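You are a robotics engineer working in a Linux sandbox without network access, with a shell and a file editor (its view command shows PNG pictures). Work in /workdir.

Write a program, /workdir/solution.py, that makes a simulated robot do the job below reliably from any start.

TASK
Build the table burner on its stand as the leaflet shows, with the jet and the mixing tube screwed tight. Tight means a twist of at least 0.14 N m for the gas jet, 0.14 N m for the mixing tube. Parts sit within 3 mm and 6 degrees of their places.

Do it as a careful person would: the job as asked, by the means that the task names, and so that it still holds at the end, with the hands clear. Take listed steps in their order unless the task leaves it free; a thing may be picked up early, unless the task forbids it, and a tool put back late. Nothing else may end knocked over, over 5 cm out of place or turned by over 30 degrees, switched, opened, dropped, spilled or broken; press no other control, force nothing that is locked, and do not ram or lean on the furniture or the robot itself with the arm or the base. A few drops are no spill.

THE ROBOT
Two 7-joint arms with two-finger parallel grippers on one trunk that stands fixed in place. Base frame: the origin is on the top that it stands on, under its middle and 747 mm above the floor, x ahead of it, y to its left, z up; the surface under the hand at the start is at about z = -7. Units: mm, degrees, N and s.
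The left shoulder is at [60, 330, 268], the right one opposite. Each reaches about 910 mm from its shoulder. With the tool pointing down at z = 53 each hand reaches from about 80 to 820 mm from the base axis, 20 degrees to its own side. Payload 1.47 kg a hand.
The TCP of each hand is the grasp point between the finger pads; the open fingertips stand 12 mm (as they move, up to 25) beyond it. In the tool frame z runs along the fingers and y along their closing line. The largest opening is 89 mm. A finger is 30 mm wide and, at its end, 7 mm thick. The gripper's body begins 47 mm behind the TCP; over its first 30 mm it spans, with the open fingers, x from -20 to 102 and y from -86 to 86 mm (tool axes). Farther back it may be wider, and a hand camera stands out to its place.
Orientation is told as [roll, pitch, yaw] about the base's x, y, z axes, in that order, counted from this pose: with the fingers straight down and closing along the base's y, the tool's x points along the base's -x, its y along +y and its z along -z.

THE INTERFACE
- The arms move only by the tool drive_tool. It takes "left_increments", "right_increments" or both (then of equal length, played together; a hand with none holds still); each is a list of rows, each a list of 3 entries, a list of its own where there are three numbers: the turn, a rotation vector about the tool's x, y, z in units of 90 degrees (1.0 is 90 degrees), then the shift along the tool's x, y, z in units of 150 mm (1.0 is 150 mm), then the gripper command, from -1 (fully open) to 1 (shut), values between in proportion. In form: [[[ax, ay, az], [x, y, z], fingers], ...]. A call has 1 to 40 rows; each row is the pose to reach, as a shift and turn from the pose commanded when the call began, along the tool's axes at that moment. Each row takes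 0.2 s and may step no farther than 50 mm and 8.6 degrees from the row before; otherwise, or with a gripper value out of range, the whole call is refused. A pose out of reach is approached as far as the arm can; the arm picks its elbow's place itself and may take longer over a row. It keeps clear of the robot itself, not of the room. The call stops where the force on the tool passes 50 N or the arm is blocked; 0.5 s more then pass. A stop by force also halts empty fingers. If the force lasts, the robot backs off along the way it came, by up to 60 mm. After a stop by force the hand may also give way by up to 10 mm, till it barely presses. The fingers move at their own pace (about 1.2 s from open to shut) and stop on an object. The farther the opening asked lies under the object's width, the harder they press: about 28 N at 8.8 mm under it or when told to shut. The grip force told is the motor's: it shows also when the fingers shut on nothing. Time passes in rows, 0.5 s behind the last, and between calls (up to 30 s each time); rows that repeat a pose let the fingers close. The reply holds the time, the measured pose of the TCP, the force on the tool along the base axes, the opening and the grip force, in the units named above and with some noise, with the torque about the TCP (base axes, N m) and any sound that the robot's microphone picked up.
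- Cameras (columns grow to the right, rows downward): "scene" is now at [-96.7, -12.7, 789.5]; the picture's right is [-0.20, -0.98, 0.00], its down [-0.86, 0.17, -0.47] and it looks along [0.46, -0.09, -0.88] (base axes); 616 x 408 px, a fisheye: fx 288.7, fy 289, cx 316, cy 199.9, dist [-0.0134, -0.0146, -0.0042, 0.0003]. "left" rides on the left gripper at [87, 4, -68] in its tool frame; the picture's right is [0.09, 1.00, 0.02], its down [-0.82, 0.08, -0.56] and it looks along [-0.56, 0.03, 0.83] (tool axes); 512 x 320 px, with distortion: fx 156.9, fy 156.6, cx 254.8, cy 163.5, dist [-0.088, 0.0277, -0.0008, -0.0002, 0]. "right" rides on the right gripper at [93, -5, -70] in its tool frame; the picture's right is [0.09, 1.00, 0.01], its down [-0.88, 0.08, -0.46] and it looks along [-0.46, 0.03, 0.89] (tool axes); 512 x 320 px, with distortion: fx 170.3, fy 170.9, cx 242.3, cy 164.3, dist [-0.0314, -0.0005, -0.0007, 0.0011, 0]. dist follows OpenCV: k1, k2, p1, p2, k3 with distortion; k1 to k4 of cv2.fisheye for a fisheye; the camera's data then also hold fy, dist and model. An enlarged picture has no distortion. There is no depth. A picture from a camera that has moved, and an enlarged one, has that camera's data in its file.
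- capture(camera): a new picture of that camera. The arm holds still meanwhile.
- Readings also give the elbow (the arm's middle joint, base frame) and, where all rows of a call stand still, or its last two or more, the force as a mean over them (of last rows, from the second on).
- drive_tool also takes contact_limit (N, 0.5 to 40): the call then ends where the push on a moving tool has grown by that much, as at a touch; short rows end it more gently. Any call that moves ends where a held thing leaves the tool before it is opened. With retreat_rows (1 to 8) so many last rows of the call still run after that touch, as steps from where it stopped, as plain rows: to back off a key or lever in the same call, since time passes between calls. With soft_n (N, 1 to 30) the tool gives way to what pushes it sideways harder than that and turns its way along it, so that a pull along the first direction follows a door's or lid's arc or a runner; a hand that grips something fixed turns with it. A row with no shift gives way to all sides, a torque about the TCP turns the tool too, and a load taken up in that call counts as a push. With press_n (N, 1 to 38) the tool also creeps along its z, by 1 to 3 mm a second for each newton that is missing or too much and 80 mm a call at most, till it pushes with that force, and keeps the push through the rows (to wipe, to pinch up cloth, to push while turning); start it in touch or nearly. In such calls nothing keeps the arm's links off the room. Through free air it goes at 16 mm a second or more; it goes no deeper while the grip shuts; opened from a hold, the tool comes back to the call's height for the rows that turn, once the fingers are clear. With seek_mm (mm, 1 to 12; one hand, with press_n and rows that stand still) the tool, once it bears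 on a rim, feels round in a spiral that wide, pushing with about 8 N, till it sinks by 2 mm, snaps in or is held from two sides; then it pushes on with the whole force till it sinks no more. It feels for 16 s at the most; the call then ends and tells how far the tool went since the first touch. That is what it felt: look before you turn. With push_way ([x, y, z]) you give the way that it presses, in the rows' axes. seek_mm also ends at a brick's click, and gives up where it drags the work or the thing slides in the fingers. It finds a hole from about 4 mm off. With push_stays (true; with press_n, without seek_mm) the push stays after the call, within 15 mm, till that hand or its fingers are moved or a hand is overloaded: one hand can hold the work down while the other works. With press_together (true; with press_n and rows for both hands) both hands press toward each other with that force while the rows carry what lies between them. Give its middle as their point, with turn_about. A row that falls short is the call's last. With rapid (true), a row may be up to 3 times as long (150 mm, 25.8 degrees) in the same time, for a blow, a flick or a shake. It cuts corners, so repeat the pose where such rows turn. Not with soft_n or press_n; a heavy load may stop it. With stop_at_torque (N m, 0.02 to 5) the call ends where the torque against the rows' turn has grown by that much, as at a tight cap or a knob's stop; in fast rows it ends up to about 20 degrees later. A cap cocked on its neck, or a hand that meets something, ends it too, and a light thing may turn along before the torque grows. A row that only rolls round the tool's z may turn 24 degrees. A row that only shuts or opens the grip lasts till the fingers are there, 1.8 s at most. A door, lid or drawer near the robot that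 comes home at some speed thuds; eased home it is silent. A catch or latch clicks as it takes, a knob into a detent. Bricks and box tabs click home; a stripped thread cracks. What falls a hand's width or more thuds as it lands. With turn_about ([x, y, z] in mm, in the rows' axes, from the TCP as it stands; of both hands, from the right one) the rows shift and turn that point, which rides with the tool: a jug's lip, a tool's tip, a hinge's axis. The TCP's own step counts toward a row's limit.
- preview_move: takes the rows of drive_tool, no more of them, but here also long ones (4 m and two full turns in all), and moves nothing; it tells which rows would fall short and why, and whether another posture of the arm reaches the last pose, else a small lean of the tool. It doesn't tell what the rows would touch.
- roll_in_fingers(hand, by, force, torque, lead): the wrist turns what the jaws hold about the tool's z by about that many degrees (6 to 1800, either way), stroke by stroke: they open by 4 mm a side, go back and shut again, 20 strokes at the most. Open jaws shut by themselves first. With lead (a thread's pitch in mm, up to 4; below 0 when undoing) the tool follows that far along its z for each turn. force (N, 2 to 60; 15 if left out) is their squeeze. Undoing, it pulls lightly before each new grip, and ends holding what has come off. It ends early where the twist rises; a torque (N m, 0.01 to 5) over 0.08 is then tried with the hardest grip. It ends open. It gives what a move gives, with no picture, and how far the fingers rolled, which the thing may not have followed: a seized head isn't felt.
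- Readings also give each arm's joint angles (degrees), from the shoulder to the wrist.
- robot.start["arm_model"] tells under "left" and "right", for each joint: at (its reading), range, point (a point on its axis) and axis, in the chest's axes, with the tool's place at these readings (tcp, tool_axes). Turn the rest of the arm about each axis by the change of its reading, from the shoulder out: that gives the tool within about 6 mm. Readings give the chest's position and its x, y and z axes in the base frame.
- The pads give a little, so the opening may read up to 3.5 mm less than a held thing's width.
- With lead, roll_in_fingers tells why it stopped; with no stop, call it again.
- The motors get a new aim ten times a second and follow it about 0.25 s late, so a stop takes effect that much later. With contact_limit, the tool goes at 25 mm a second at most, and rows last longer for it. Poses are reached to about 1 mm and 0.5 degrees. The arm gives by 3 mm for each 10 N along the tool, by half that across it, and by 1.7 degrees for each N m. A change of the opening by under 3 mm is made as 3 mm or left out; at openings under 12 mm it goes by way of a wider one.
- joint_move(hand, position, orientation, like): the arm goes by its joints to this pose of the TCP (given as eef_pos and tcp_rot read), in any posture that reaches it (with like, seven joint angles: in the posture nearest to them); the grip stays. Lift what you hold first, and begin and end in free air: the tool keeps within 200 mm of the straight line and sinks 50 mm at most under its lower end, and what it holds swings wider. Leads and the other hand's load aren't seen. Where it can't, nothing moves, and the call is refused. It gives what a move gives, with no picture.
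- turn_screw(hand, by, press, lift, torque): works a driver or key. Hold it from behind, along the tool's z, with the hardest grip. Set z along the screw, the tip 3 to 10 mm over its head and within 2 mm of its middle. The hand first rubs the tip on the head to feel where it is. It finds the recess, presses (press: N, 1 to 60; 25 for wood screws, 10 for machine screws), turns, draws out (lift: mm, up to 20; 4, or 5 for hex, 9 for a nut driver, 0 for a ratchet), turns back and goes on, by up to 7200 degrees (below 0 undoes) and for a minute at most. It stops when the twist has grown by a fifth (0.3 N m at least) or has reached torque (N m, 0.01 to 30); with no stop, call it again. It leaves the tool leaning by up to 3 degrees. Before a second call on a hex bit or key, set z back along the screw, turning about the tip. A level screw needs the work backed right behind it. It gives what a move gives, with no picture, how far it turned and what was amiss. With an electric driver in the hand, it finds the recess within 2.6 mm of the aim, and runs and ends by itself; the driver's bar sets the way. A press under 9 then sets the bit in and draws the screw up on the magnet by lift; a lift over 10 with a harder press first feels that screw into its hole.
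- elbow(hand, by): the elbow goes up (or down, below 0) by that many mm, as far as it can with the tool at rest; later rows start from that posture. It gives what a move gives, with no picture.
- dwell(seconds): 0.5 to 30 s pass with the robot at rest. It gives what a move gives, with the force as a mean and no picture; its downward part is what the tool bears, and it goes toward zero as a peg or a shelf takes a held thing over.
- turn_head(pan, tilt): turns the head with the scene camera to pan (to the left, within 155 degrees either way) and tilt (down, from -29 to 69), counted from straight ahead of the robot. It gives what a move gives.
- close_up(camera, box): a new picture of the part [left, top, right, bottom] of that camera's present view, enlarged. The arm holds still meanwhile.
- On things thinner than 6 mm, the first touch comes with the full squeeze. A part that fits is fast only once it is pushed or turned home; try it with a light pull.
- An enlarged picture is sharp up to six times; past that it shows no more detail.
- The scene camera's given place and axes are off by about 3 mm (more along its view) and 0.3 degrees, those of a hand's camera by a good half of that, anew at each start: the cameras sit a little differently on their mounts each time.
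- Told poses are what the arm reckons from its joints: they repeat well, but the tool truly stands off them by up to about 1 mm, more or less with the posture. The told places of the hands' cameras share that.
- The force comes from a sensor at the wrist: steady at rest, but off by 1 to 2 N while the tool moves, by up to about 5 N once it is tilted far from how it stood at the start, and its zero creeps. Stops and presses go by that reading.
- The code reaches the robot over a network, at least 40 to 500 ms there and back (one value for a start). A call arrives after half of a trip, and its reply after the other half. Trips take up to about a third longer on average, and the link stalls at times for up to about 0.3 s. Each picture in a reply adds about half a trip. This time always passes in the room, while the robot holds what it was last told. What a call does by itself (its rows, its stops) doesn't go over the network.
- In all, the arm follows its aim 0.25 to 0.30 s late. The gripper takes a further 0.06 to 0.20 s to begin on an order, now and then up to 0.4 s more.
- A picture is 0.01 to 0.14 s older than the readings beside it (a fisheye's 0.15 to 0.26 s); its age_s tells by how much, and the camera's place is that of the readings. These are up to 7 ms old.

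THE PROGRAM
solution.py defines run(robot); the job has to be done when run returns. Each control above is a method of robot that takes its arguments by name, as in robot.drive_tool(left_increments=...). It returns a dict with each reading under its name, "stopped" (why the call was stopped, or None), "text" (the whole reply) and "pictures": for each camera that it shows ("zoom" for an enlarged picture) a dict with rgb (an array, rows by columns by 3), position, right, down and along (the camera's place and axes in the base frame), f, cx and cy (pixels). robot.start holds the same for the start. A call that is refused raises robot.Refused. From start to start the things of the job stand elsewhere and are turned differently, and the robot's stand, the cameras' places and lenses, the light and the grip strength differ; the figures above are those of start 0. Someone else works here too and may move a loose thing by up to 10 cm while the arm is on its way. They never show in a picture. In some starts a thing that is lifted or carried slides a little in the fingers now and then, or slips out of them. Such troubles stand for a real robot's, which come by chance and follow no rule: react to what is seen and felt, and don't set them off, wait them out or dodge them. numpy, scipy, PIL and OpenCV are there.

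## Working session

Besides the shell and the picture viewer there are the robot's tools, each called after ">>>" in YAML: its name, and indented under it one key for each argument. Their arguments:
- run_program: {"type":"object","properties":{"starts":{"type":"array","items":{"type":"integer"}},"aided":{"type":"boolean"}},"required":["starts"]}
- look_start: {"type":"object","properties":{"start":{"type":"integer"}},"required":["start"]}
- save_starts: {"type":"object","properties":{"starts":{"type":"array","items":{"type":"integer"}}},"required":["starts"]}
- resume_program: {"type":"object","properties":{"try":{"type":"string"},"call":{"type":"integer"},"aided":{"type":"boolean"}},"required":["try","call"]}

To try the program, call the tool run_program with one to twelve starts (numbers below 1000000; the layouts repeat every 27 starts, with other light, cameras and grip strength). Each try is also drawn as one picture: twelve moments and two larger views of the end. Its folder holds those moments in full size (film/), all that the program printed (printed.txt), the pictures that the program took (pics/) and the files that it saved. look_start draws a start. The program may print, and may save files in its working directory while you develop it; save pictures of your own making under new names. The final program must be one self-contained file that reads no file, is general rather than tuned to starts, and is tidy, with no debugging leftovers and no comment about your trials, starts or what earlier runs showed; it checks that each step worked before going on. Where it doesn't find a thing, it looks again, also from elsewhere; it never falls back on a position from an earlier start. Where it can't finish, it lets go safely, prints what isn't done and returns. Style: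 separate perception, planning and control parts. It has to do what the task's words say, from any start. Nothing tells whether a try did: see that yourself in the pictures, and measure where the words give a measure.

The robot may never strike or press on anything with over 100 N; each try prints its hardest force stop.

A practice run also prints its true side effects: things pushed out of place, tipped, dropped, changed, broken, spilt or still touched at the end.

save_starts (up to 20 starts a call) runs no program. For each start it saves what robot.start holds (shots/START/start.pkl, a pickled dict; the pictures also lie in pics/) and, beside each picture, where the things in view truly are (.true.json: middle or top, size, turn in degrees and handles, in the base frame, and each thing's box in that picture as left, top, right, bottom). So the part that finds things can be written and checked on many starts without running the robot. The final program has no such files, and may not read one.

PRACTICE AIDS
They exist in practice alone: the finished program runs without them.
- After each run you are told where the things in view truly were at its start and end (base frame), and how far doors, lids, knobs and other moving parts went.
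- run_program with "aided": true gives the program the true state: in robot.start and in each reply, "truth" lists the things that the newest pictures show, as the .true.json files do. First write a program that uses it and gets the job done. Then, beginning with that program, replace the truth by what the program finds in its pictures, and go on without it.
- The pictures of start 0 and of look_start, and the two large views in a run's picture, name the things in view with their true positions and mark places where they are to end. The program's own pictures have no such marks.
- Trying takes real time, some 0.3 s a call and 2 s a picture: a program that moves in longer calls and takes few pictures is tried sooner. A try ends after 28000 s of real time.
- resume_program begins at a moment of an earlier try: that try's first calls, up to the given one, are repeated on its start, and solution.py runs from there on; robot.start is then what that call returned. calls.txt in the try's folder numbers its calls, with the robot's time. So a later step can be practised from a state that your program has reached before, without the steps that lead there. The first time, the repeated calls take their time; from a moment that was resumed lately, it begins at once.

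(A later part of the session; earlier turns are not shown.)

View /workdir/pics/m0.png

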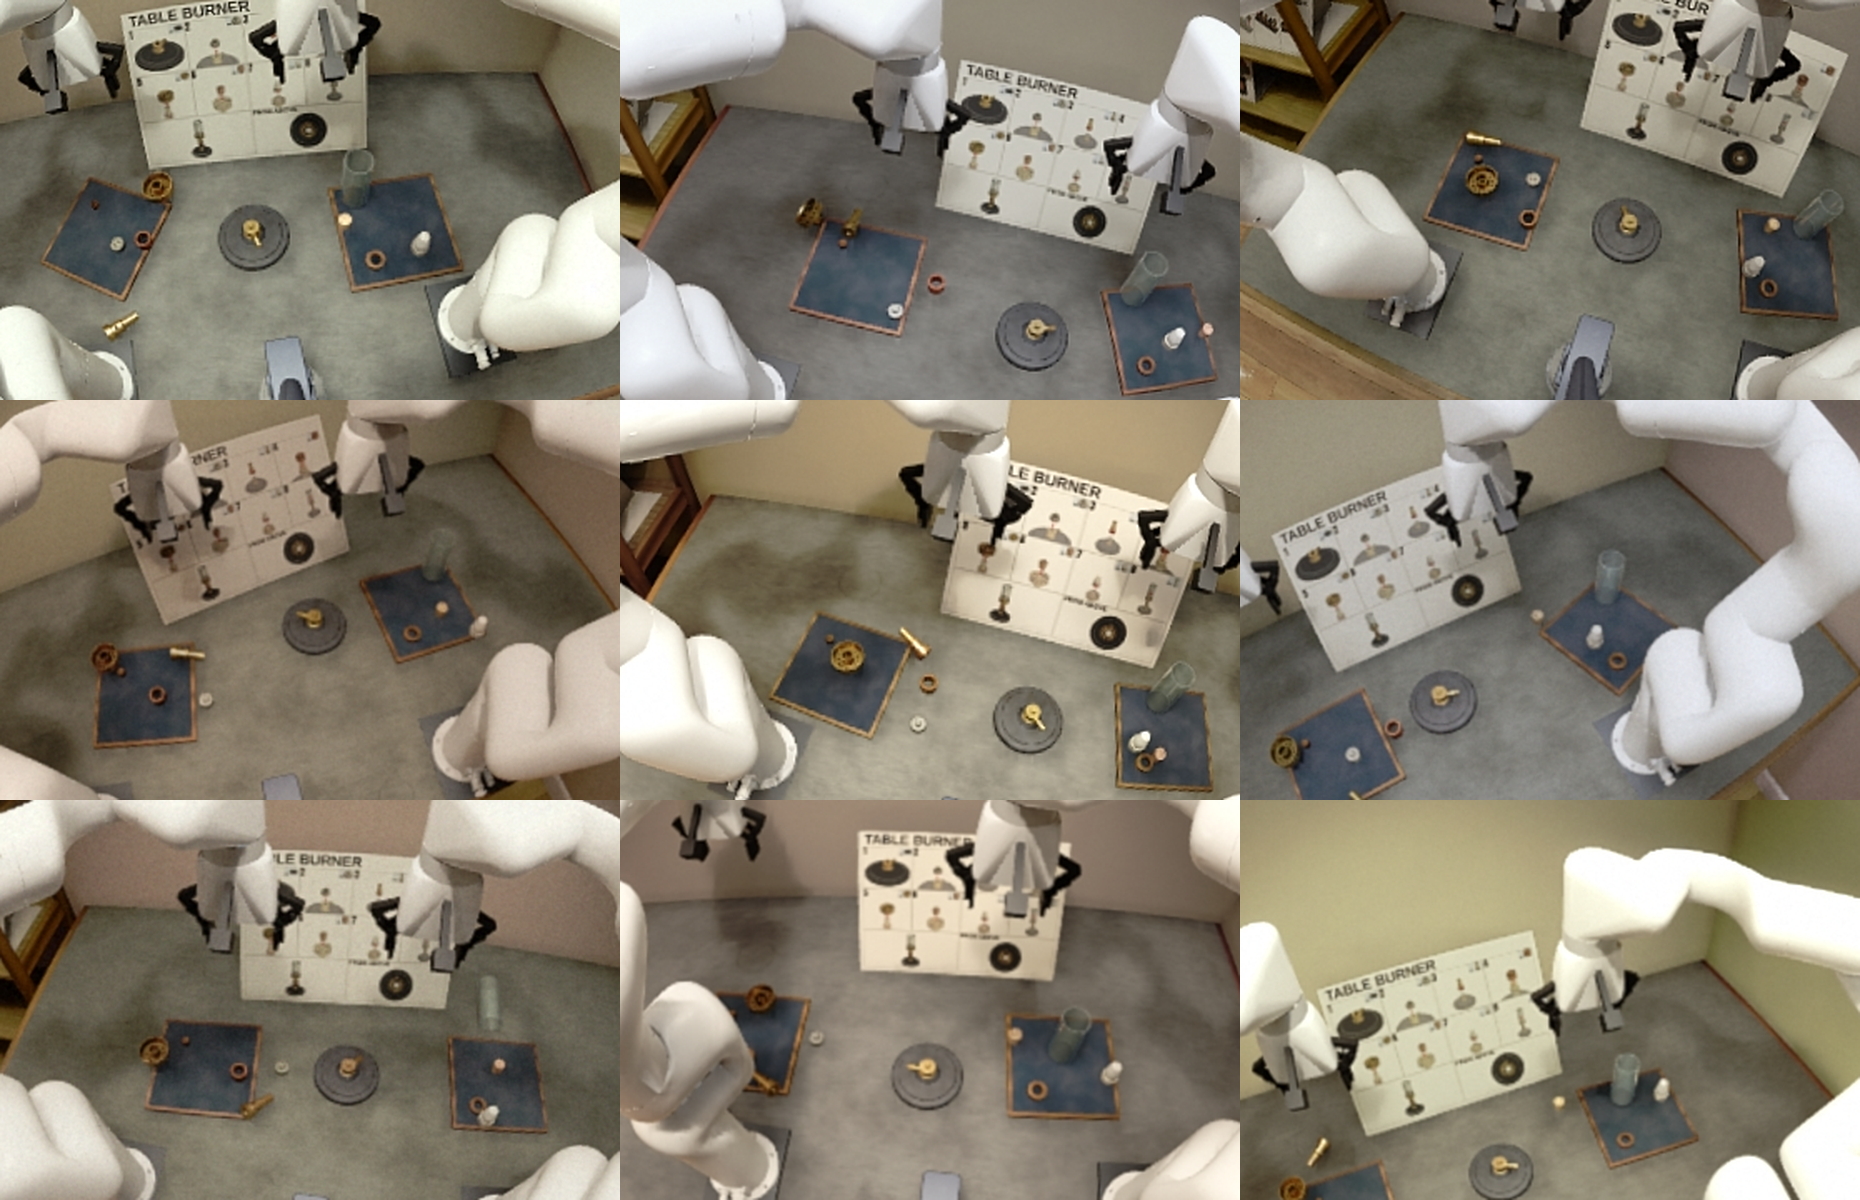

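```bash
cd /workdir && mkdir -p dev && cat > dev/base.py <<'E'
import math, time, pickle
import numpy as np, cv2
from scipy.spatial.transform import Rotation as Rot
R0=np.array([[-1.,0,0],[0,1,0],[0,0,-1]])
def rpy2R(rpy): return Rot.from_euler('xyz',rpy,degrees=True).as_matrix()@R0
def R2rpy(R): return Rot.from_matrix(R@R0.T).as_euler('xyz',degrees=True)
def project(pic,P):
    P=np.atleast_2d(np.asarray(P,float))-np.asarray(pic['position'])
    x=P@np.asarray(pic['right']);y=P@np.asarray(pic['down']);z=P@np.asarray(pic['along'])
    a,b=x/z,y/z
    d=pic.get('dist');m=pic.get('model')
    if d is not None and m=='fisheye':
        r=np.hypot(a,b)+1e-12;t=np.arctan(r);td=t*(1+d[0]*t**2+d[1]*t**4+d[2]*t**6+d[3]*t**8);a,b=a*td/r,b*td/r
    elif d is not None:
        r2=a*a+b*b;k=1+d[0]*r2+d[1]*r2**2+d[4]*r2**3
        a,b=a*k+2*d[2]*a*b+d[3]*(r2+2*a*a),b*k+d[2]*(r2+2*b*b)+2*d[3]*a*b
    return np.c_[pic['cx']+pic['f']*a,pic['cy']+pic.get('fy',pic['f'])*b]
class Arm:
    def __init__(s,robot,side):
        s.r=robot;s.side=side;s.g=-1;s.upd(robot.start)
    def upd(s,rep):
        s.rep=rep;s.p=np.array(rep[s.side+'_eef_pos']);s.R=rpy2R(rep[s.side+'_tcp_rot'])
    def move(s,p,R=None,g=None,step=45,astep=8,hold=0,**kw):
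        R=s.R if R is None else R
        if g is not None: s.g=g
        d=s.R.T@(np.asarray(p,float)-s.p);w=Rot.from_matrix(s.R.T@R).as_rotvec(degrees=True)
        n=max(1,math.ceil(np.linalg.norm(d)/step),math.ceil(np.linalg.norm(w)/astep))
        rows=[[list(map(float,w*k/n/90)),list(map(float,d*k/n/150)),s.g] for k in range(1,n+1)]
        rows+=[rows[-1]]*hold
        rep=s.r.drive_tool(**{s.side+'_increments':rows},**kw);s.upd(rep);return rep
E
cat dev/base.py > solution.py; cat >> solution.py <<'E'
def zoom(robot,cam,pic,P,rad):
    c=project(pic,P)[0]
    h=rad*pic['f']/np.dot(np.array(P)-pic['position'],pic['along'])
    H,W=pic['rgb'].shape[:2]
    box=[c[0]-h*1.5,c[1]-h,c[0]+h*1.5,c[1]+h]
    box=[int(max(0,box[0])),int(max(0,box[1])),int(min(W,box[2])),int(min(H,box[3]))]
    r=robot.close_up(camera=cam,box=box)
    z=r['pictures']['zoom']
    print(box,{a:(b if a!='rgb' else b.shape) for a,b in z.items()}, list(r['pictures']), r.get('time'))
    return r
def run(robot):
    T={t['name']:t for t in robot.start['truth']} if isinstance(robot.start['truth'],list) else robot.start['truth']
    print(robot.start['truth'])
    L=Arm(robot,'left');R=Arm(robot,'right')
    r=L.move([350,420,330]);print(r['text'],list(r),list(r['pictures']))
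    r=R.move([350,-420,330]);print(r['text'])
    r=robot.capture(camera='scene');print(r['text']);pic=r['pictures']['scene']
    robot.close_up(camera='scene',box=[190,60,360,175])
    for b in [[195,70,280,128],[270,62,355,120],[200,100,285,158],[270,95,355,153],[205,125,290,178],[270,120,355,176]]:
        r=robot.close_up(camera='scene',box=b)
    print(r['text'])
    for n in ['burner stand','air shutter','gas jet','mixing tube','pierced gallery','clay burner head','tall mantle','glass chimney']:
        zoom(robot,'scene',pic,T[n]['centre'],90)
E
```

```text
(no output)
```

>>> run_program:
  starts: [0]
  aided: true

```text
start 0: the program ran to its end; ended at 12 s after 18 calls; force stops 0; side effects: none; picture: runs/003_start0/film.png
truly, at the start (base frame, mm): burner stand middle [297.0, 18.0, 21.0], turned 103.0 degrees; air shutter middle [322.0, 223.0, 14.0], turned -93.0 degrees; pierced gallery middle [430.0, 190.0, 12.0], turned -142.0 degrees; clay burner head middle [285.0, -149.0, 18.0], turned -117.0 degrees; tall mantle middle [212.0, -274.0, 31.0], turned -31.0 degrees; glass chimney middle [344.0, -182.0, 62.0], turned -96.0 degrees; gas jet middle [324.0, 278.0, 15.0], turned 174.0 degrees; mixing tube middle [168.0, 278.0, 6.0], turned 32.0 degrees; table burner parts board middle [360.0, 313.0, 5.0], turned -120.0 degrees; table burner leaflet middle [577.0, -22.0, 136.0], turned -95.0 degrees; table burner parts board middle [263.0, -242.0, 3.0], turned -91.0 degrees
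truly, at the end (base frame, mm): burner stand middle [297.0, 18.0, 21.0], turned 103.0 degrees; air shutter middle [322.0, 223.0, 14.0], turned -93.0 degrees; pierced gallery middle [430.0, 190.0, 12.0], turned -142.0 degrees; clay burner head middle [285.0, -149.0, 18.0], turned -117.0 degrees; tall mantle middle [212.0, -274.0, 31.0], turned -31.0 degrees; glass chimney middle [344.0, -182.0, 62.0], turned -96.0 degrees; gas jet middle [324.0, 278.0, 15.0], turned 174.0 degrees; mixing tube middle [168.0, 278.0, 6.0], turned 32.0 degrees; table burner parts board middle [360.0, 313.0, 5.0], turned -120.0 degrees; table burner parts board middle [263.0, -242.0, 3.0], turned -91.0 degrees
chest position: [-0.1, 0.2, 267.9]
chest axes: [[1.0, -0.0001, 0.0], [0.0001, 1.0, 0.0], [0.0, 0.0, 1.0]]
head pan, tilt: [-11.4, 61.8]
taken
6.99 times; it has an f, cx and cy of its own
[234, 179, 325, 239] {'position': array([-96.7, -12.7, 789.5]), 'right': array([-0.1971, -0.9804,  0.    ]), 'down': array([-0.8636,  0.1737, -0.4733]), 'along': array([ 0.464 , -0.0933, -0.8809]), 'f': 1890.5, 'cx': 556.4, 'cy': 245.8, 'age_s': 0.178, 'rgb': (616, 616, 3)} ['zoom'] None
[169, 184, 260, 245] {'position': array([-96.7, -12.7, 789.5]), 'right': array([-0.1971, -0.9804,  0.    ]), 'down': array([-0.8636,  0.1737, -0.4733]), 'along': array([ 0.464 , -0.0933, -0.8809]), 'f': 1663.9, 'cx': 943.4, 'cy': 213.6, 'age_s': 0.189, 'rgb': (616, 616, 3)} ['zoom'] None
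[152, 186, 244, 247] {'position': array([-96.7, -12.7, 789.5]), 'right': array([-0.1971, -0.9804,  0.    ]), 'down': array([-0.8636,  0.1737, -0.4733]), 'along': array([ 0.464 , -0.0933, -0.8809]), 'f': 1557.1, 'cx': 1013.0, 'cy': 204.9, 'age_s': 0.2, 'rgb': (616, 616, 3)} ['zoom'] None
[151, 232, 250, 298] {'position': array([-96.7, -12.7, 789.5]), 'right': array([-0.1971, -0.9804,  0.    ]), 'down': array([-0.8636,  0.1737, -0.4733]), 'along': array([ 0.464 , -0.0933, -0.8809]), 'f': 1372.7, 'cx': 936.8, 'cy': -48.4, 'age_s': 0.177, 'rgb': (616, 616, 3)} ['zoom'] None
[180, 155, 266, 212] {'position': array([-96.7, -12.7, 789.5]), 'right': array([-0.1971, -0.9804,  0.    ]), 'down': array([-0.8636,  0.1737, -0.4733]), 'along': array([ 0.464 , -0.0933, -0.8809]), 'f': 1803.5, 'cx': 931.7, 'cy': 420.8, 'age_s': 0.198, 'rgb': (616, 616, 3)} ['zoom'] None
[290, 173, 380, 233] {'position': array([-96.7, -12.7, 789.5]), 'right': array([-0.1971, -0.9804,  0.    ]), 'down': array([-0.8636,  0.1737, -0.4733]), 'along': array([ 0.464 , -0.0933, -0.8809]), 'f': 1942.9, 'cx': 175.8, 'cy': 286.7, 'age_s': 0.176, 'rgb': (616, 616, 3)} ['zoom'] None
[335, 184, 428, 246] {'position': array([-96.7, -12.7, 789.5]), 'right': array([-0.1971, -0.9804,  0.    ]), 'down': array([-0.8636,  0.1737, -0.4733]), 'along': array([ 0.464 , -0.0933, -0.8809]), 'f': 1772.4, 'cx': -117.3, 'cy': 208.7, 'age_s': 0.197, 'rgb': (616, 616, 3)} ['zoom'] None
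[297, 147, 387, 208] {'position': array([-96.7, -12.7, 789.5]), 'right': array([-0.1971, -0.9804,  0.    ]), 'down': array([-0.8636,  0.1737, -0.4733]), 'along': array([ 0.464 , -0.0933, -0.8809]), 'f': 1920.5, 'cx': 127.7, 'cy': 462.3, 'age_s': 0.175, 'rgb': (616, 616, 3)} ['zoom'] None
```

```bash
cd /workdir && ls runs runs/003_start0 runs/003_start0/pics; head -c 5000 runs/003_start0/printed.txt; cat runs/003_start0/calls.txt | cut -c1-200
```

```text
runs:
003_start0

runs/003_start0:
calls.txt
film
film.png
pics
printed.txt
solution.py

runs/003_start0/pics:
000_left.json
000_left.png
000_right.json
000_right.png
000_scene.json
000_scene.png
003_scene.json
003_scene.png
004_zoom.json
004_zoom.png
005_zoom.json
005_zoom.png
006_zoom.json
006_zoom.png
007_zoom.json
007_zoom.png
008_zoom.json
008_zoom.png
009_zoom.json
009_zoom.png
010_zoom.json
010_zoom.png
011_zoom.json
011_zoom.png
012_zoom.json
012_zoom.png
013_zoom.json
013_zoom.png
015_zoom.json
015_zoom.png
016_zoom.json
016_zoom.png
017_zoom.json
017_zoom.png
018_zoom.json
018_zoom.png
019_zoom.json
019_zoom.png
[{'name': 'burner stand', 'centre': [297.0, 18.0, 21.0], 'size': [132.0, 132.0, 55.0], 'yaw': 103.0, 'tilt': 0, 'foot_top_z': [-7.0, 49.0]}, {'name': 'air shutter', 'centre': [322.0, 223.0, 14.0], 'size': [31.0, 31.0, 21.0], 'yaw': -93.0, 'tilt': 0, 'foot_top_z': [4.0, 25.0]}, {'name': 'pierced gallery', 'centre': [430.0, 190.0, 12.0], 'size': [62.0, 62.0, 38.0], 'yaw': -142.0, 'tilt': 0, 'foot_top_z': [-7.0, 31.0]}, {'name': 'clay burner head', 'centre': [285.0, -149.0, 18.0], 'size': [23.0, 23.0, 28.0], 'yaw': -117.0, 'tilt': 0, 'foot_top_z': [4.0, 31.0]}, {'name': 'tall mantle', 'centre': [212.0, -274.0, 31.0], 'size': [32.0, 32.0, 55.0], 'yaw': -31.0, 'tilt': 0, 'foot_top_z': [4.0, 59.0]}, {'name':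 'glass chimney', 'centre': [344.0, -182.0, 62.0], 'size': [53.0, 53.0, 117.0], 'yaw': -96.0, 'tilt': 0, 'foot_top_z': [4.0, 121.0]}, {'name': 'gas jet', 'centre': [324.0, 278.0, 15.0], 'size': [28.0, 28.0, 22.0], 'yaw': 174.0, 'tilt': 0, 'foot_top_z': [4.0, 26.0]}, {'name': 'mixing tube', 'centre': [168.0, 278.0, 6.0], 'size': [32.0, 32.0, 67.0], 'yaw': 32.0, 'tilt': 98, 'foot_top_z': [-19.0, 32.0]}, {'name': 'table burner parts board', 'centre': [360.0, 313.0, 5.0], 'size': [213.0, 213.0, 23.0], 'yaw': -120.0, 'tilt': 0, 'foot_top_z': [-7.0, 17.0]}, {'name': 'table burner leaflet', 'centre': [577.0, -22.0, 136.0], 'size': [452.0, 207.0, 286.0], 'yaw': -95.0, 'tilt': 0, 'foot_top_z': [-7.0, 279.0]}, {'name': 'table burner parts board', 'centre': [263.0, -242.0, 3.0], 'size': [213.0, 213.0, 19.0], 'yaw': -91.0, 'tilt': 0, 'foot_top_z': [-7.0, 12.0]}]
time: 1.8
left_eef_pos: [349.6, 420.5, 329.6]
left_tcp_rot: [-0.2, -0.1, 0.1]
left_ft_force: [0.1, 0.1, 0.6]
left_torque: [0.0, 0.02, 0.01]
left_grip_width: 88.9
left_grasp_force: 0.1
left_joint angles: [52.3, -55.5, -41.5, 128.3, -33.3, 97.5, -159.2]
left_elbow: [-46.1, 525.0, 466.0]
right_eef_pos: [375.4, -110.6, 326.1]
right_tcp_rot: [-0.1, 0.1, 0.0]
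right_ft_force: [0.1, 0.0, 0.1]
right_torque: [0.0, 0.03, -0.01]
right_grip_width: 88.9
right_grasp_force: 0.0
right_joint angles: [53.7, -19.2, -15.8, 119.3, -5.2, 79.3, -140.2]
right_elbow: [43.1, -378.0, 561.0]
left joints allow a turn about the tool's z of: [60.0, -360.0]
chest position: [-0.1, 0.2, 267.9]
chest axes: [[1.0, 0.0001, 0.0], [-0.0001, 1.0, 0.0], [0.0, 0.0, 1.0]]
head pan, tilt: [-11.4, 61.8] ['stopped', 'text', 'time', 'left_eef_pos', 'left_tcp_rot', 'left_ft_force', 'left_torque', 'left_grip_width', 'left_grasp_force', 'left_joint angles', 'left_elbow', 'right_eef_pos', 'right_tcp_rot', 'right_ft_force', 'right_torque', 'right_grip_width', 'right_grasp_force', 'right_joint angles', 'right_elbow', "left joints allow a turn about the tool's z of", 'chest position', 'chest axes', 'head pan, tilt', 'truth', 'pictures'] []
time: 4.1
left_eef_pos: [350.3, 419.9, 329.6]
left_tcp_rot: [0.0, 0.0, 0.1]
left_ft_force: [-0.1, -0.1, 0.3]
left_torque: [0.01, -0.01, 0.0]
left_grip_width: 88.9
left_grasp_force: 0.1
left_joint angles: [52.5, -55.2, -41.6, 128.2, -33.3, 97.6, -159.2]
left_elbow: [-45.1, 524.0, 467.0]
right_eef_pos: [349.1, -420.2, 329.4]
right_tcp_rot: [0.1, 0.0, -0.1]
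right_ft_force: [0.1, 0.0, -0.1]
right_torque: [0.01, 0.02, 0.0]
right_grip_width: 88.9
right_grasp_force: 0.0
right_joint angles: [43.7, -49.9, -38.5, 129.1, -28.4, 93.4, -165.2]
right_elbow: [-60.9, -490.1, 487.9]
right joints allow a turn about the tool's z of: [360.0, -60.0]
chest position: [-0.1, 0.2, 267.9]
chest axes: [[1.0, -0.0001, 0.0], [0.0001, 1.0, 0.0], [0.0, 0.0, 1.0]]
head pan, tilt: [-11.4, 61.8]
taken
6.99 times; it has an f, cx and cy of its own
[234, 179, 325, 239] {'position': array([-96.7, -12.7, 789.5]), 'right': array([-0.1971, -0.9804,  0.    ]), 'down': array([-0.8636,  0.1737, -0.4733]), 'along': array([ 0.464 , -0.0933, -0.8809]), 'f': 1890.5, 'cx': 556.4, 'cy': 245.8, 'age_s': 0.178, 'rgb': (616, 616, 3)} ['zoom'] None
[169, 184, 260, 245] {'position': array([-96.7, -12.7, 789.5]), 'right': array([-0.1971, -0.9804,  0.    ]), 'down': array([-0.8636,  0.1737, -0.4733]), 'along': array([ 0.464 , -0.0933, -0.8809]), 'f': 1663.9, 'cx': 943.4, 'cy': 213.6, 'age_s': 0.189, 'rgb': (616, 616, 3)} ['zoom'] None
[152, 186, 244, 247] {'position': array([-96.7, -12.7, 789.5]), 'right': array([-0.1971, -0.9804,  0.    ]), 'down': array([-0.8636,  0.1737, -0.4733]), 'along': array([ 0.464 , -0.0933, -0.8809]), 'f': 1557.1, 'cx': 1013.0, 'cy': 204.9, 'age_s': 0.2, 'rgb': (616, 616, 3)} ['zoom'] None
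[151, 232, 250, 298] {'position': array([-96.7, -12.7, 789.5]), 'right': array([-0.1971, -0.9804,  0.    ]), 'down': array([-0.8636,  0.1737, -0.4733]), 'along': array([ 0.464 , -0.0933, -0.8809]), 'f': 1372.7, 'cx': 936.8, 'cy': -48.4, 'age_s': 0.177, 'rgb': (616, 616, 3)} ['zoom'] None
[180, 155, 266, 212] {'position': array([-96.7, -12.7, 789.5]), 'right': array([-0.1971, -0.9804,  0.    ]), 'down': array([-0.8636,  0.1737, -0.4733]), 'along': array([ 0.464 , -0.0933, -0.8809]), 'f': 1803.5, 'cx': 931.7, 'cy': 420.8, 'age1 1.8 s drive_tool
2 4.1 s drive_tool
3 4.4 s capture
4 4.9 s close_up
5 5.4 s close_up
6 5.9 s close_up
7 6.4 s close_up
8 7.0 s close_up
9 7.5 s close_up
10 8.0 s close_up
11 8.5 s close_up
12 9.0 s close_up
13 9.5 s close_up
14 10.0 s close_up
15 10.6 s close_up
16 11.1 s close_up
17 11.6 s close_up
18 12.1 s close_up
```

```bash
cd /workdir && cat > dev/mont.py <<'E'
import sys
from PIL import Image, ImageDraw
out=sys.argv[1];cols=int(sys.argv[2]);w=int(sys.argv[3]);fs=sys.argv[4:]
ims=[Image.open(f).convert('RGB') for f in fs]
ims=[i.resize((w,int(i.height*w/i.width)),Image.LANCZOS) for i in ims]
h=max(i.height for i in ims)
W=Image.new('RGB',(cols*w,h*((len(ims)+cols-1)//cols)))
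for k,i in enumerate(ims):
    ImageDraw.Draw(i).text((3,3),'/'.join(fs[k].replace('/pics','').split('/')[-2:]),fill=(255,255,0))
    W.paste(i,((k%cols)*w,(k//cols)*h))
W.save(out)
E
P=runs/003_start0/pics; python3 dev/mont.py pics/a.png 3 616 $P/00[5-9]_zoom.png $P/010_zoom.png;  python3 dev/mont.py pics/b.png 4 500 $P/01[1-9]_zoom.png
```

```text
(no output)
```

View /workdir/pics/a.png

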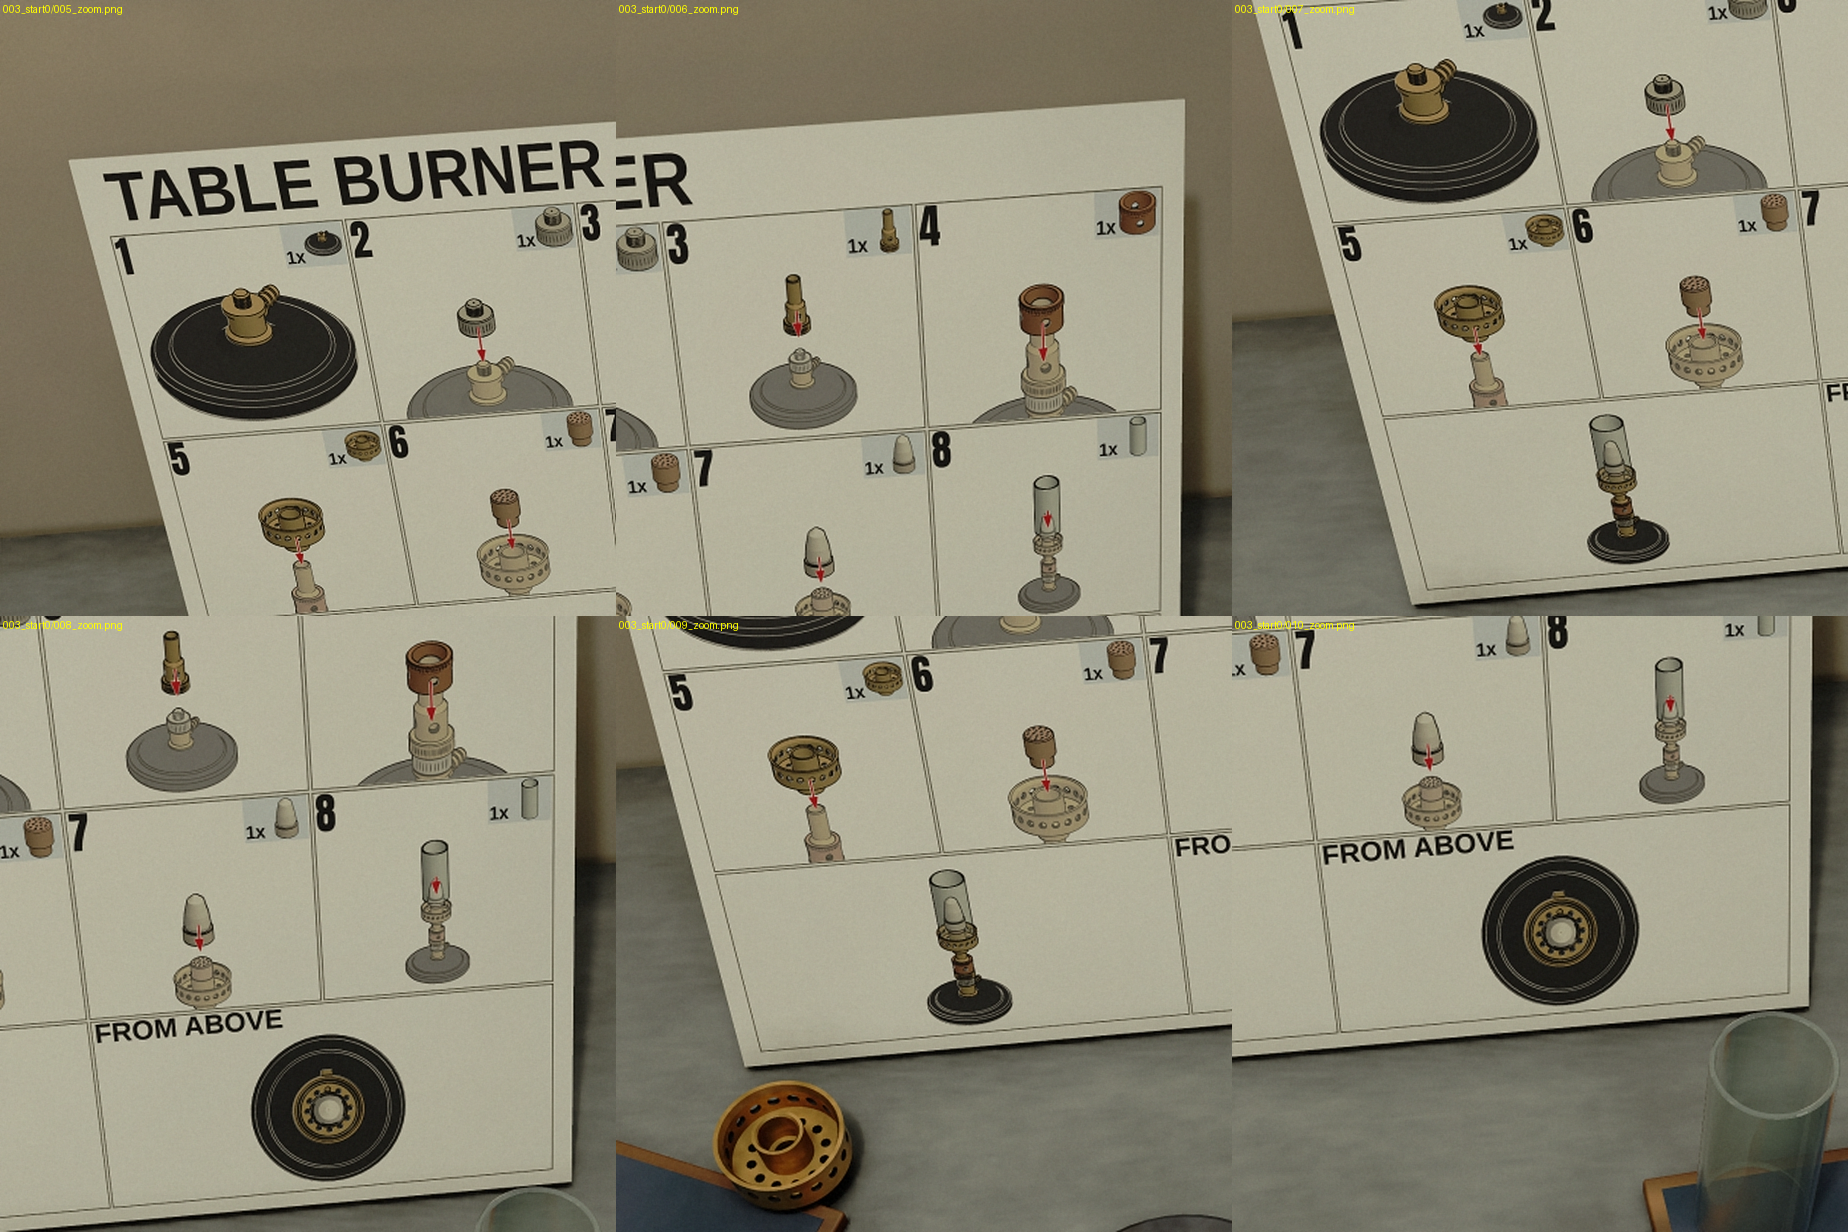

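View /workdir/pics/b.png

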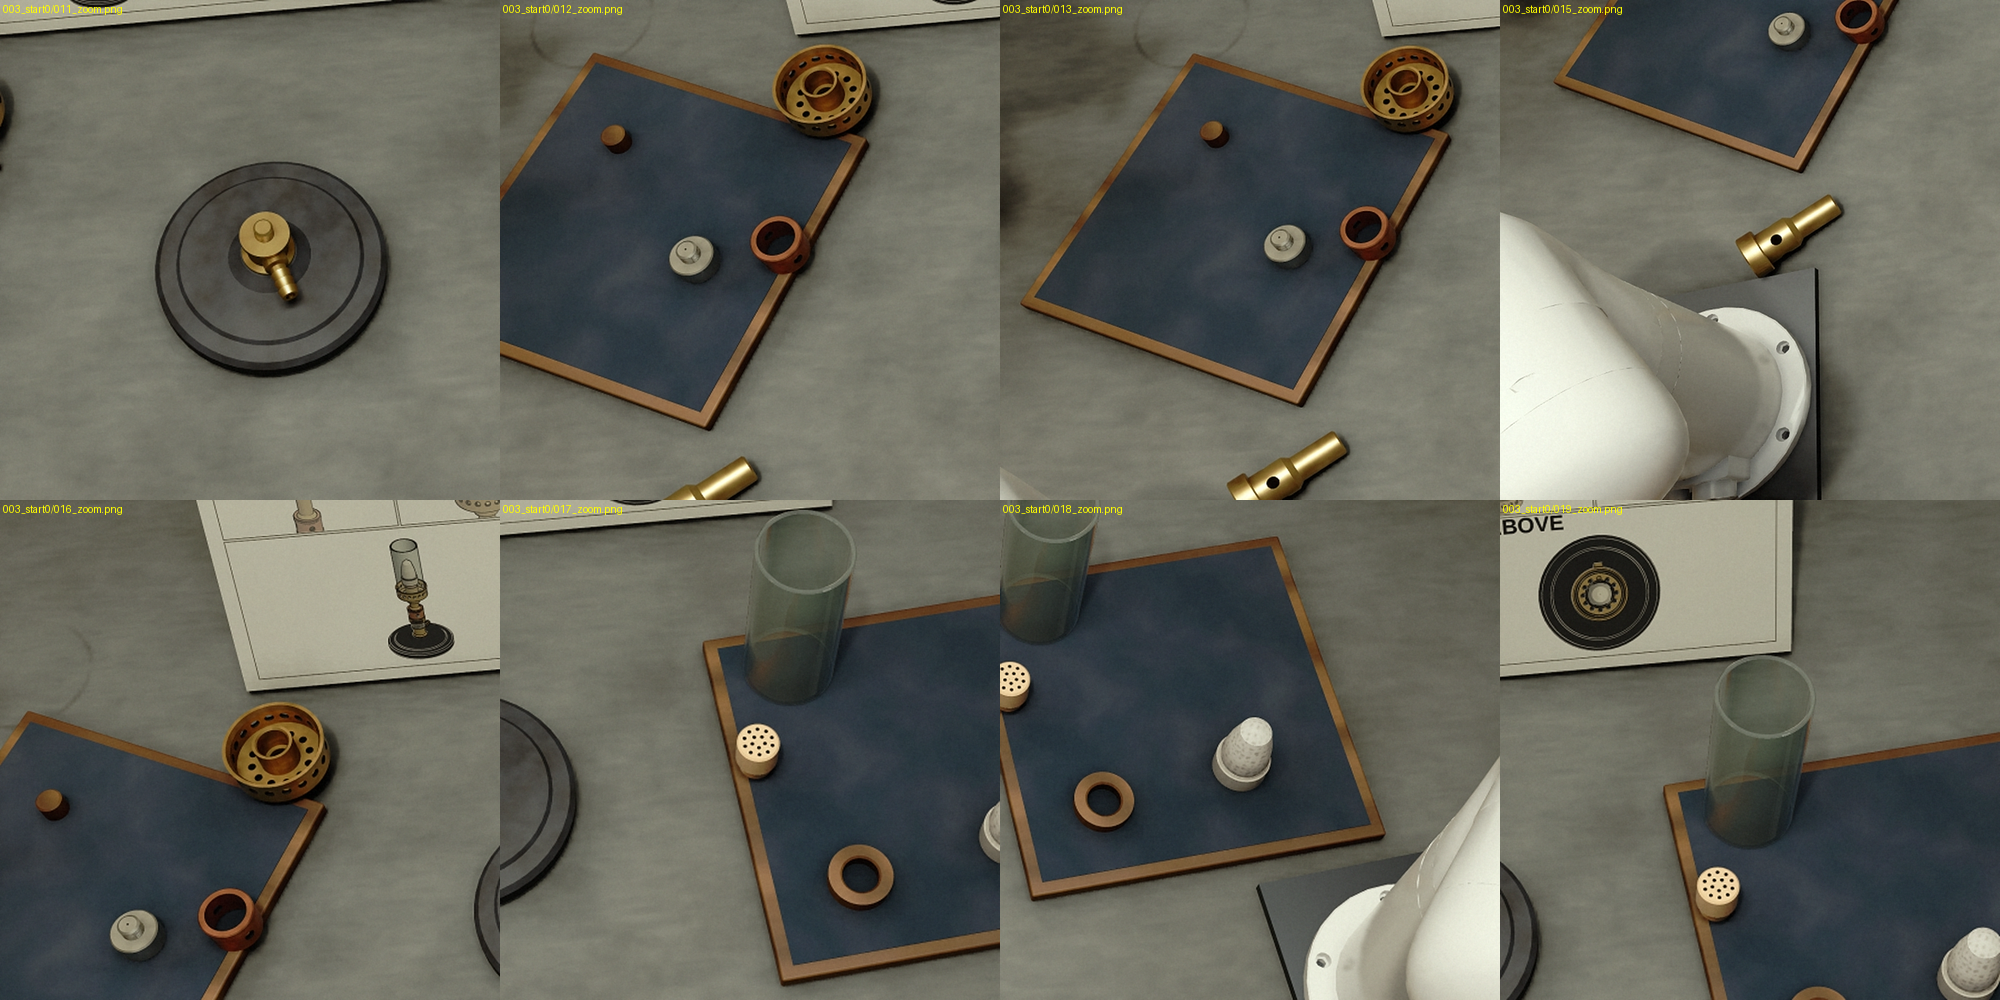

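```bash
cd /workdir && cat >> dev/base.py <<'E'
def cam_in_tool(robot,side):
    pic=robot.start['pictures'][side];p=np.array(robot.start[side+'_eef_pos']);R=rpy2R(robot.start[side+'_tcp_rot'])
    return R.T@(pic['position']-p), R.T@np.c_[pic['right'],pic['down'],pic['along']], pic
def present(arm):
    t,C,pic=arm.cam
    d=dict(pic);d['position']=arm.p+arm.R@t;A=arm.R@C;d['right'],d['down'],d['along']=A.T
    return d
def zoom(robot,cam,pic,P,rad):
    c=project(pic,P)[0]
    h=rad*pic['f']/np.dot(np.array(P)-pic['position'],pic['along'])
    H,W=pic['rgb'].shape[:2]
    box=[c[0]-h,c[1]-h,c[0]+h,c[1]+h]
    box=[int(max(0,box[0])),int(max(0,box[1])),int(min(W,box[2])),int(min(H,box[3]))]
    r=robot.close_up(camera=cam,box=box)
    z=r['pictures']['zoom']
    print(box,z['f'],z['rgb'].shape,r['text'])
    return z
def short(r,side):
    return f"t={r['time']} p={r[side+'_eef_pos']} rot={r[side+'_tcp_rot']} F={r[side+'_ft_force']} T={r[side+'_torque']} w={r[side+'_grip_width']} gf={r[side+'_grasp_force']} stop={r['stopped']}"
def gcmd(w): return float(np.clip(1-2*w/89,-1,1))
E
cat dev/base.py > solution.py; cat >> solution.py <<'E'
def run(robot):
    T={t['name']:t for t in robot.start['truth']}
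    L=Arm(robot,'left');R=Arm(robot,'right')
    L.cam=cam_in_tool(robot,'left');R.cam=cam_in_tool(robot,'right')
    R.move([330,-330,330],R0)
    L.move([200,130,200],R0)
    L.move([200,130,40],R0)
    for w in [89,75,60,45,30,15,0]:
        L.move([200,130,30],R0,g=gcmd(w),hold=5)
        r=L.move([200,130,-5],R0,step=1.5,contact_limit=3)
        print(w,short(r,'left'))
        if w==89: print(r['text'])
    L.move([200,130,200],R0)
    out={}
    def show(A,B,name,sgn,hc):
        # A holds the part; B looks at it
        P=np.array([330,0,260.])
        A.move([A.p[0],A.p[1],260],R0);A.move([330,60*sgn,260],rpy2R([0,0,-90*sgn]))
        P=A.p+[0,0,-hc]
        for el in (0,-30):
            Rb=Rot.from_euler('z',90*sgn,degrees=True).as_matrix()@rpy2R([0,-45+el*0.7,0])
            c=P+190*np.array([0,-sgn*math.cos(math.radians(el)),math.sin(math.radians(el))])
            r=B.move(c-Rb@B.cam[0],Rb,hold=2);print(short(r,B.side))
            out[name,el]=(zoom(robot,B.side,present(B),P,45 if 'chim' not in name else 75),A.p,A.R)
        out[name,'own']=(zoom(robot,A.side,present(A),P,45),A.p,A.R)
    for A,B,sgn,names in [(L,R,1,[('gas jet',6,0),('air shutter',14,0),('pierced gallery',30,0)]),(R,L,-1,[('glass chimney',100,0),('clay burner head',19,90),('tall mantle',5,0)])]:
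        B.move([330,-330*sgn,300],rpy2R([0,0,90*sgn]))
        for n,h,yaw in names:
            t=T[n];c=np.array(t['centre']);z0=t['foot_top_z'][0]
            ext=23 if t['size'][0]<40 else 19
            A.move([c[0],c[1],260],R0,g=gcmd(t['size'][0]+20))
            gp=[c[0],c[1],z0+h+ext]
            if n=='clay burner head': yaw=0
            A.move(np.array(gp)+[0,0,30],R0);r=A.move(gp,R0,contact_limit=5,step=5);print(n,short(r,A.side))
            r=A.move(gp,R0,g=gcmd(t['size'][0]-4),hold=6);print(n,short(r,A.side))
            show(A,B,n,sgn,gp[2]-c[2])
            if n=='glass chimney': gp[1]-=110;gp[0]-=10
            A.move([gp[0],gp[1],260],R0);A.move(np.array(gp)+[0,0,10],R0);r=A.move(np.array(gp)-[0,0,3],R0,contact_limit=3,step=2);print(n,short(r,A.side))
            A.move(A.p,R0,g=gcmd(t['size'][0]+20),hold=5);A.move([gp[0],gp[1],260],R0)
        B.move([330,-330*sgn,300],R0)
    pickle.dump(out,open('side.pkl','wb'))
E
```

```text
(no output)
```

>>> run_program:
  starts: [0]
  aided: true

```text
start 0: the program crashed; ended at 226 s after 115 calls; force stops 0; side effects: none; picture: runs/004_start0/film.png
truly, at the start (base frame, mm): burner stand middle [297.0, 18.0, 21.0], turned 103.0 degrees; air shutter middle [322.0, 223.0, 14.0], turned -93.0 degrees; pierced gallery middle [430.0, 190.0, 12.0], turned -142.0 degrees; clay burner head middle [285.0, -149.0, 18.0], turned -117.0 degrees; tall mantle middle [212.0, -274.0, 31.0], turned -31.0 degrees; glass chimney middle [344.0, -182.0, 62.0], turned -96.0 degrees; gas jet middle [324.0, 278.0, 15.0], turned 174.0 degrees; mixing tube middle [168.0, 278.0, 6.0], turned 32.0 degrees; table burner parts board middle [360.0, 313.0, 5.0], turned -120.0 degrees; table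 burner leaflet middle [577.0, -22.0, 136.0], turned -95.0 degrees; table burner parts board middle [263.0, -242.0, 3.0], turned -91.0 degrees
truly, at the end (base frame, mm): burner stand middle [297.0, 18.0, 21.0], turned 103.0 degrees; air shutter middle [322.0, 222.0, 14.0], turned -94.0 degrees; pierced gallery middle [430.0, 190.0, 12.0], turned -142.0 degrees; clay burner head middle [285.0, -148.0, 18.0], turned -117.0 degrees; tall mantle middle [212.0, -274.0, 31.0], turned -31.0 degrees; glass chimney middle [333.0, -294.0, 62.0], turned -96.0 degrees; gas jet middle [325.0, 278.0, 15.0], turned 174.0 degrees; mixing tube middle [168.0, 278.0, 6.0], turned 32.0 degrees; table burner parts board middle [263.0, -242.0, 3.0], turned -91.0 degrees; table burner parts board middle [360.0, 313.0, 5.0], turned -120.0 degrees; table burner leaflet middle [577.0, -22.0, 136.0], turned -95.0 degrees
p=None
t=188.2 p=[326.5, 215.3, 274.9] rot=[-0.5, -15.6, -89.3] F=[0.1, -0.2, -0.2] T=[0.01, 0.02, -0.01] w=81.7 gf=0.1 stop=None
[221, 222, 263, 263] 1136.6 (320, 512, 3) 7.24 times; it has an f, cx and cy of its own
t=189.8 p=[326.0, 212.4, 274.7] rot=[-0.6, -16.2, -89.3] F=[0.1, 0.2, 0.5] T=[-0.02, 0.03, -0.01] w=81.7 gf=0.0 stop=None
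[222, 220, 263, 262] 1113.4 (320, 512, 3) 7.10 times; it has an f, cx and cy of its own
[179, 154, 296, 271] 459.0 (320, 512, 3) 2.70 times; it has an f, cx and cy of its own
clay burner head t=198.3 p=[285.2, -148.8, 45.9] rot=[0.0, 0.1, 0.3] F=[-0.3, 0.3, 0.2] T=[-0.04, -0.03, 0.0] w=23.2 gf=17.3 stop=stopped in row 7 (right hand): the force on the tool changed by as much as was asked; the commanded pose now lies on the row's line, as far along as the tool got
tall mantle t=207.6 p=[211.3, -273.9, 190.7] rot=[0.1, 0.1, -0.2] F=[-0.2, 0.4, 0.2] T=[-0.05, 0.01, -0.01] w=52.4 gf=0.0 stop=None
tall mantle t=209.3 p=[211.3, -273.9, 190.6] rot=[0.1, 0.1, -0.2] F=[-0.2, 0.4, 0.1] T=[-0.05, 0.0, 0.0] w=28.5 gf=0.1 stop=None
t=215.8 p=[324.8, 182.9, 276.1] rot=[-0.6, -20.0, -88.9] F=[0.4, 0.4, 0.4] T=[-0.04, 0.07, -0.03] w=81.7 gf=0.1 stop=None
[219, 220, 264, 265] 1035.5 (320, 512, 3) 6.60 times; it has an f, cx and cy of its own
t=217.4 p=[324.2, 178.4, 276.3] rot=[-0.7, -20.8, -88.8] F=[0.0, 0.3, 0.2] T=[-0.03, 0.0, -0.02] w=81.7 gf=0.0 stop=None
[219, 217, 265, 263] 1016.2 (320, 512, 3) 6.48 times; it has an f, cx and cy of its own
[165, 171, 308, 314] 367.7 (320, 512, 3) 2.16 times; it has an f, cx and cy of its own
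Traceback (most recent call last):
  File "solution.py", line 88, in run
    A.move([gp[0],gp[1],260],R0);A.move(np.array(gp)+[0,0,10],R0);r=A.move(np.array(gp)-[0,0,3],R0,contact_limit=3,step=2);print(n,short(r,A.side))
                                                                    ~~~~~~^^^^^^^^^^^^^^^^^^^^^^^^^^^^^^^^^^^^^^^^^^^^^^^^
  File "solution.py", line 30, in move
    rep=s.r.drive_tool(**{s.side+'_increments':rows},**kw);s.upd(rep);return rep
Refused: the rows must be a list of 1 to 40 entries
```

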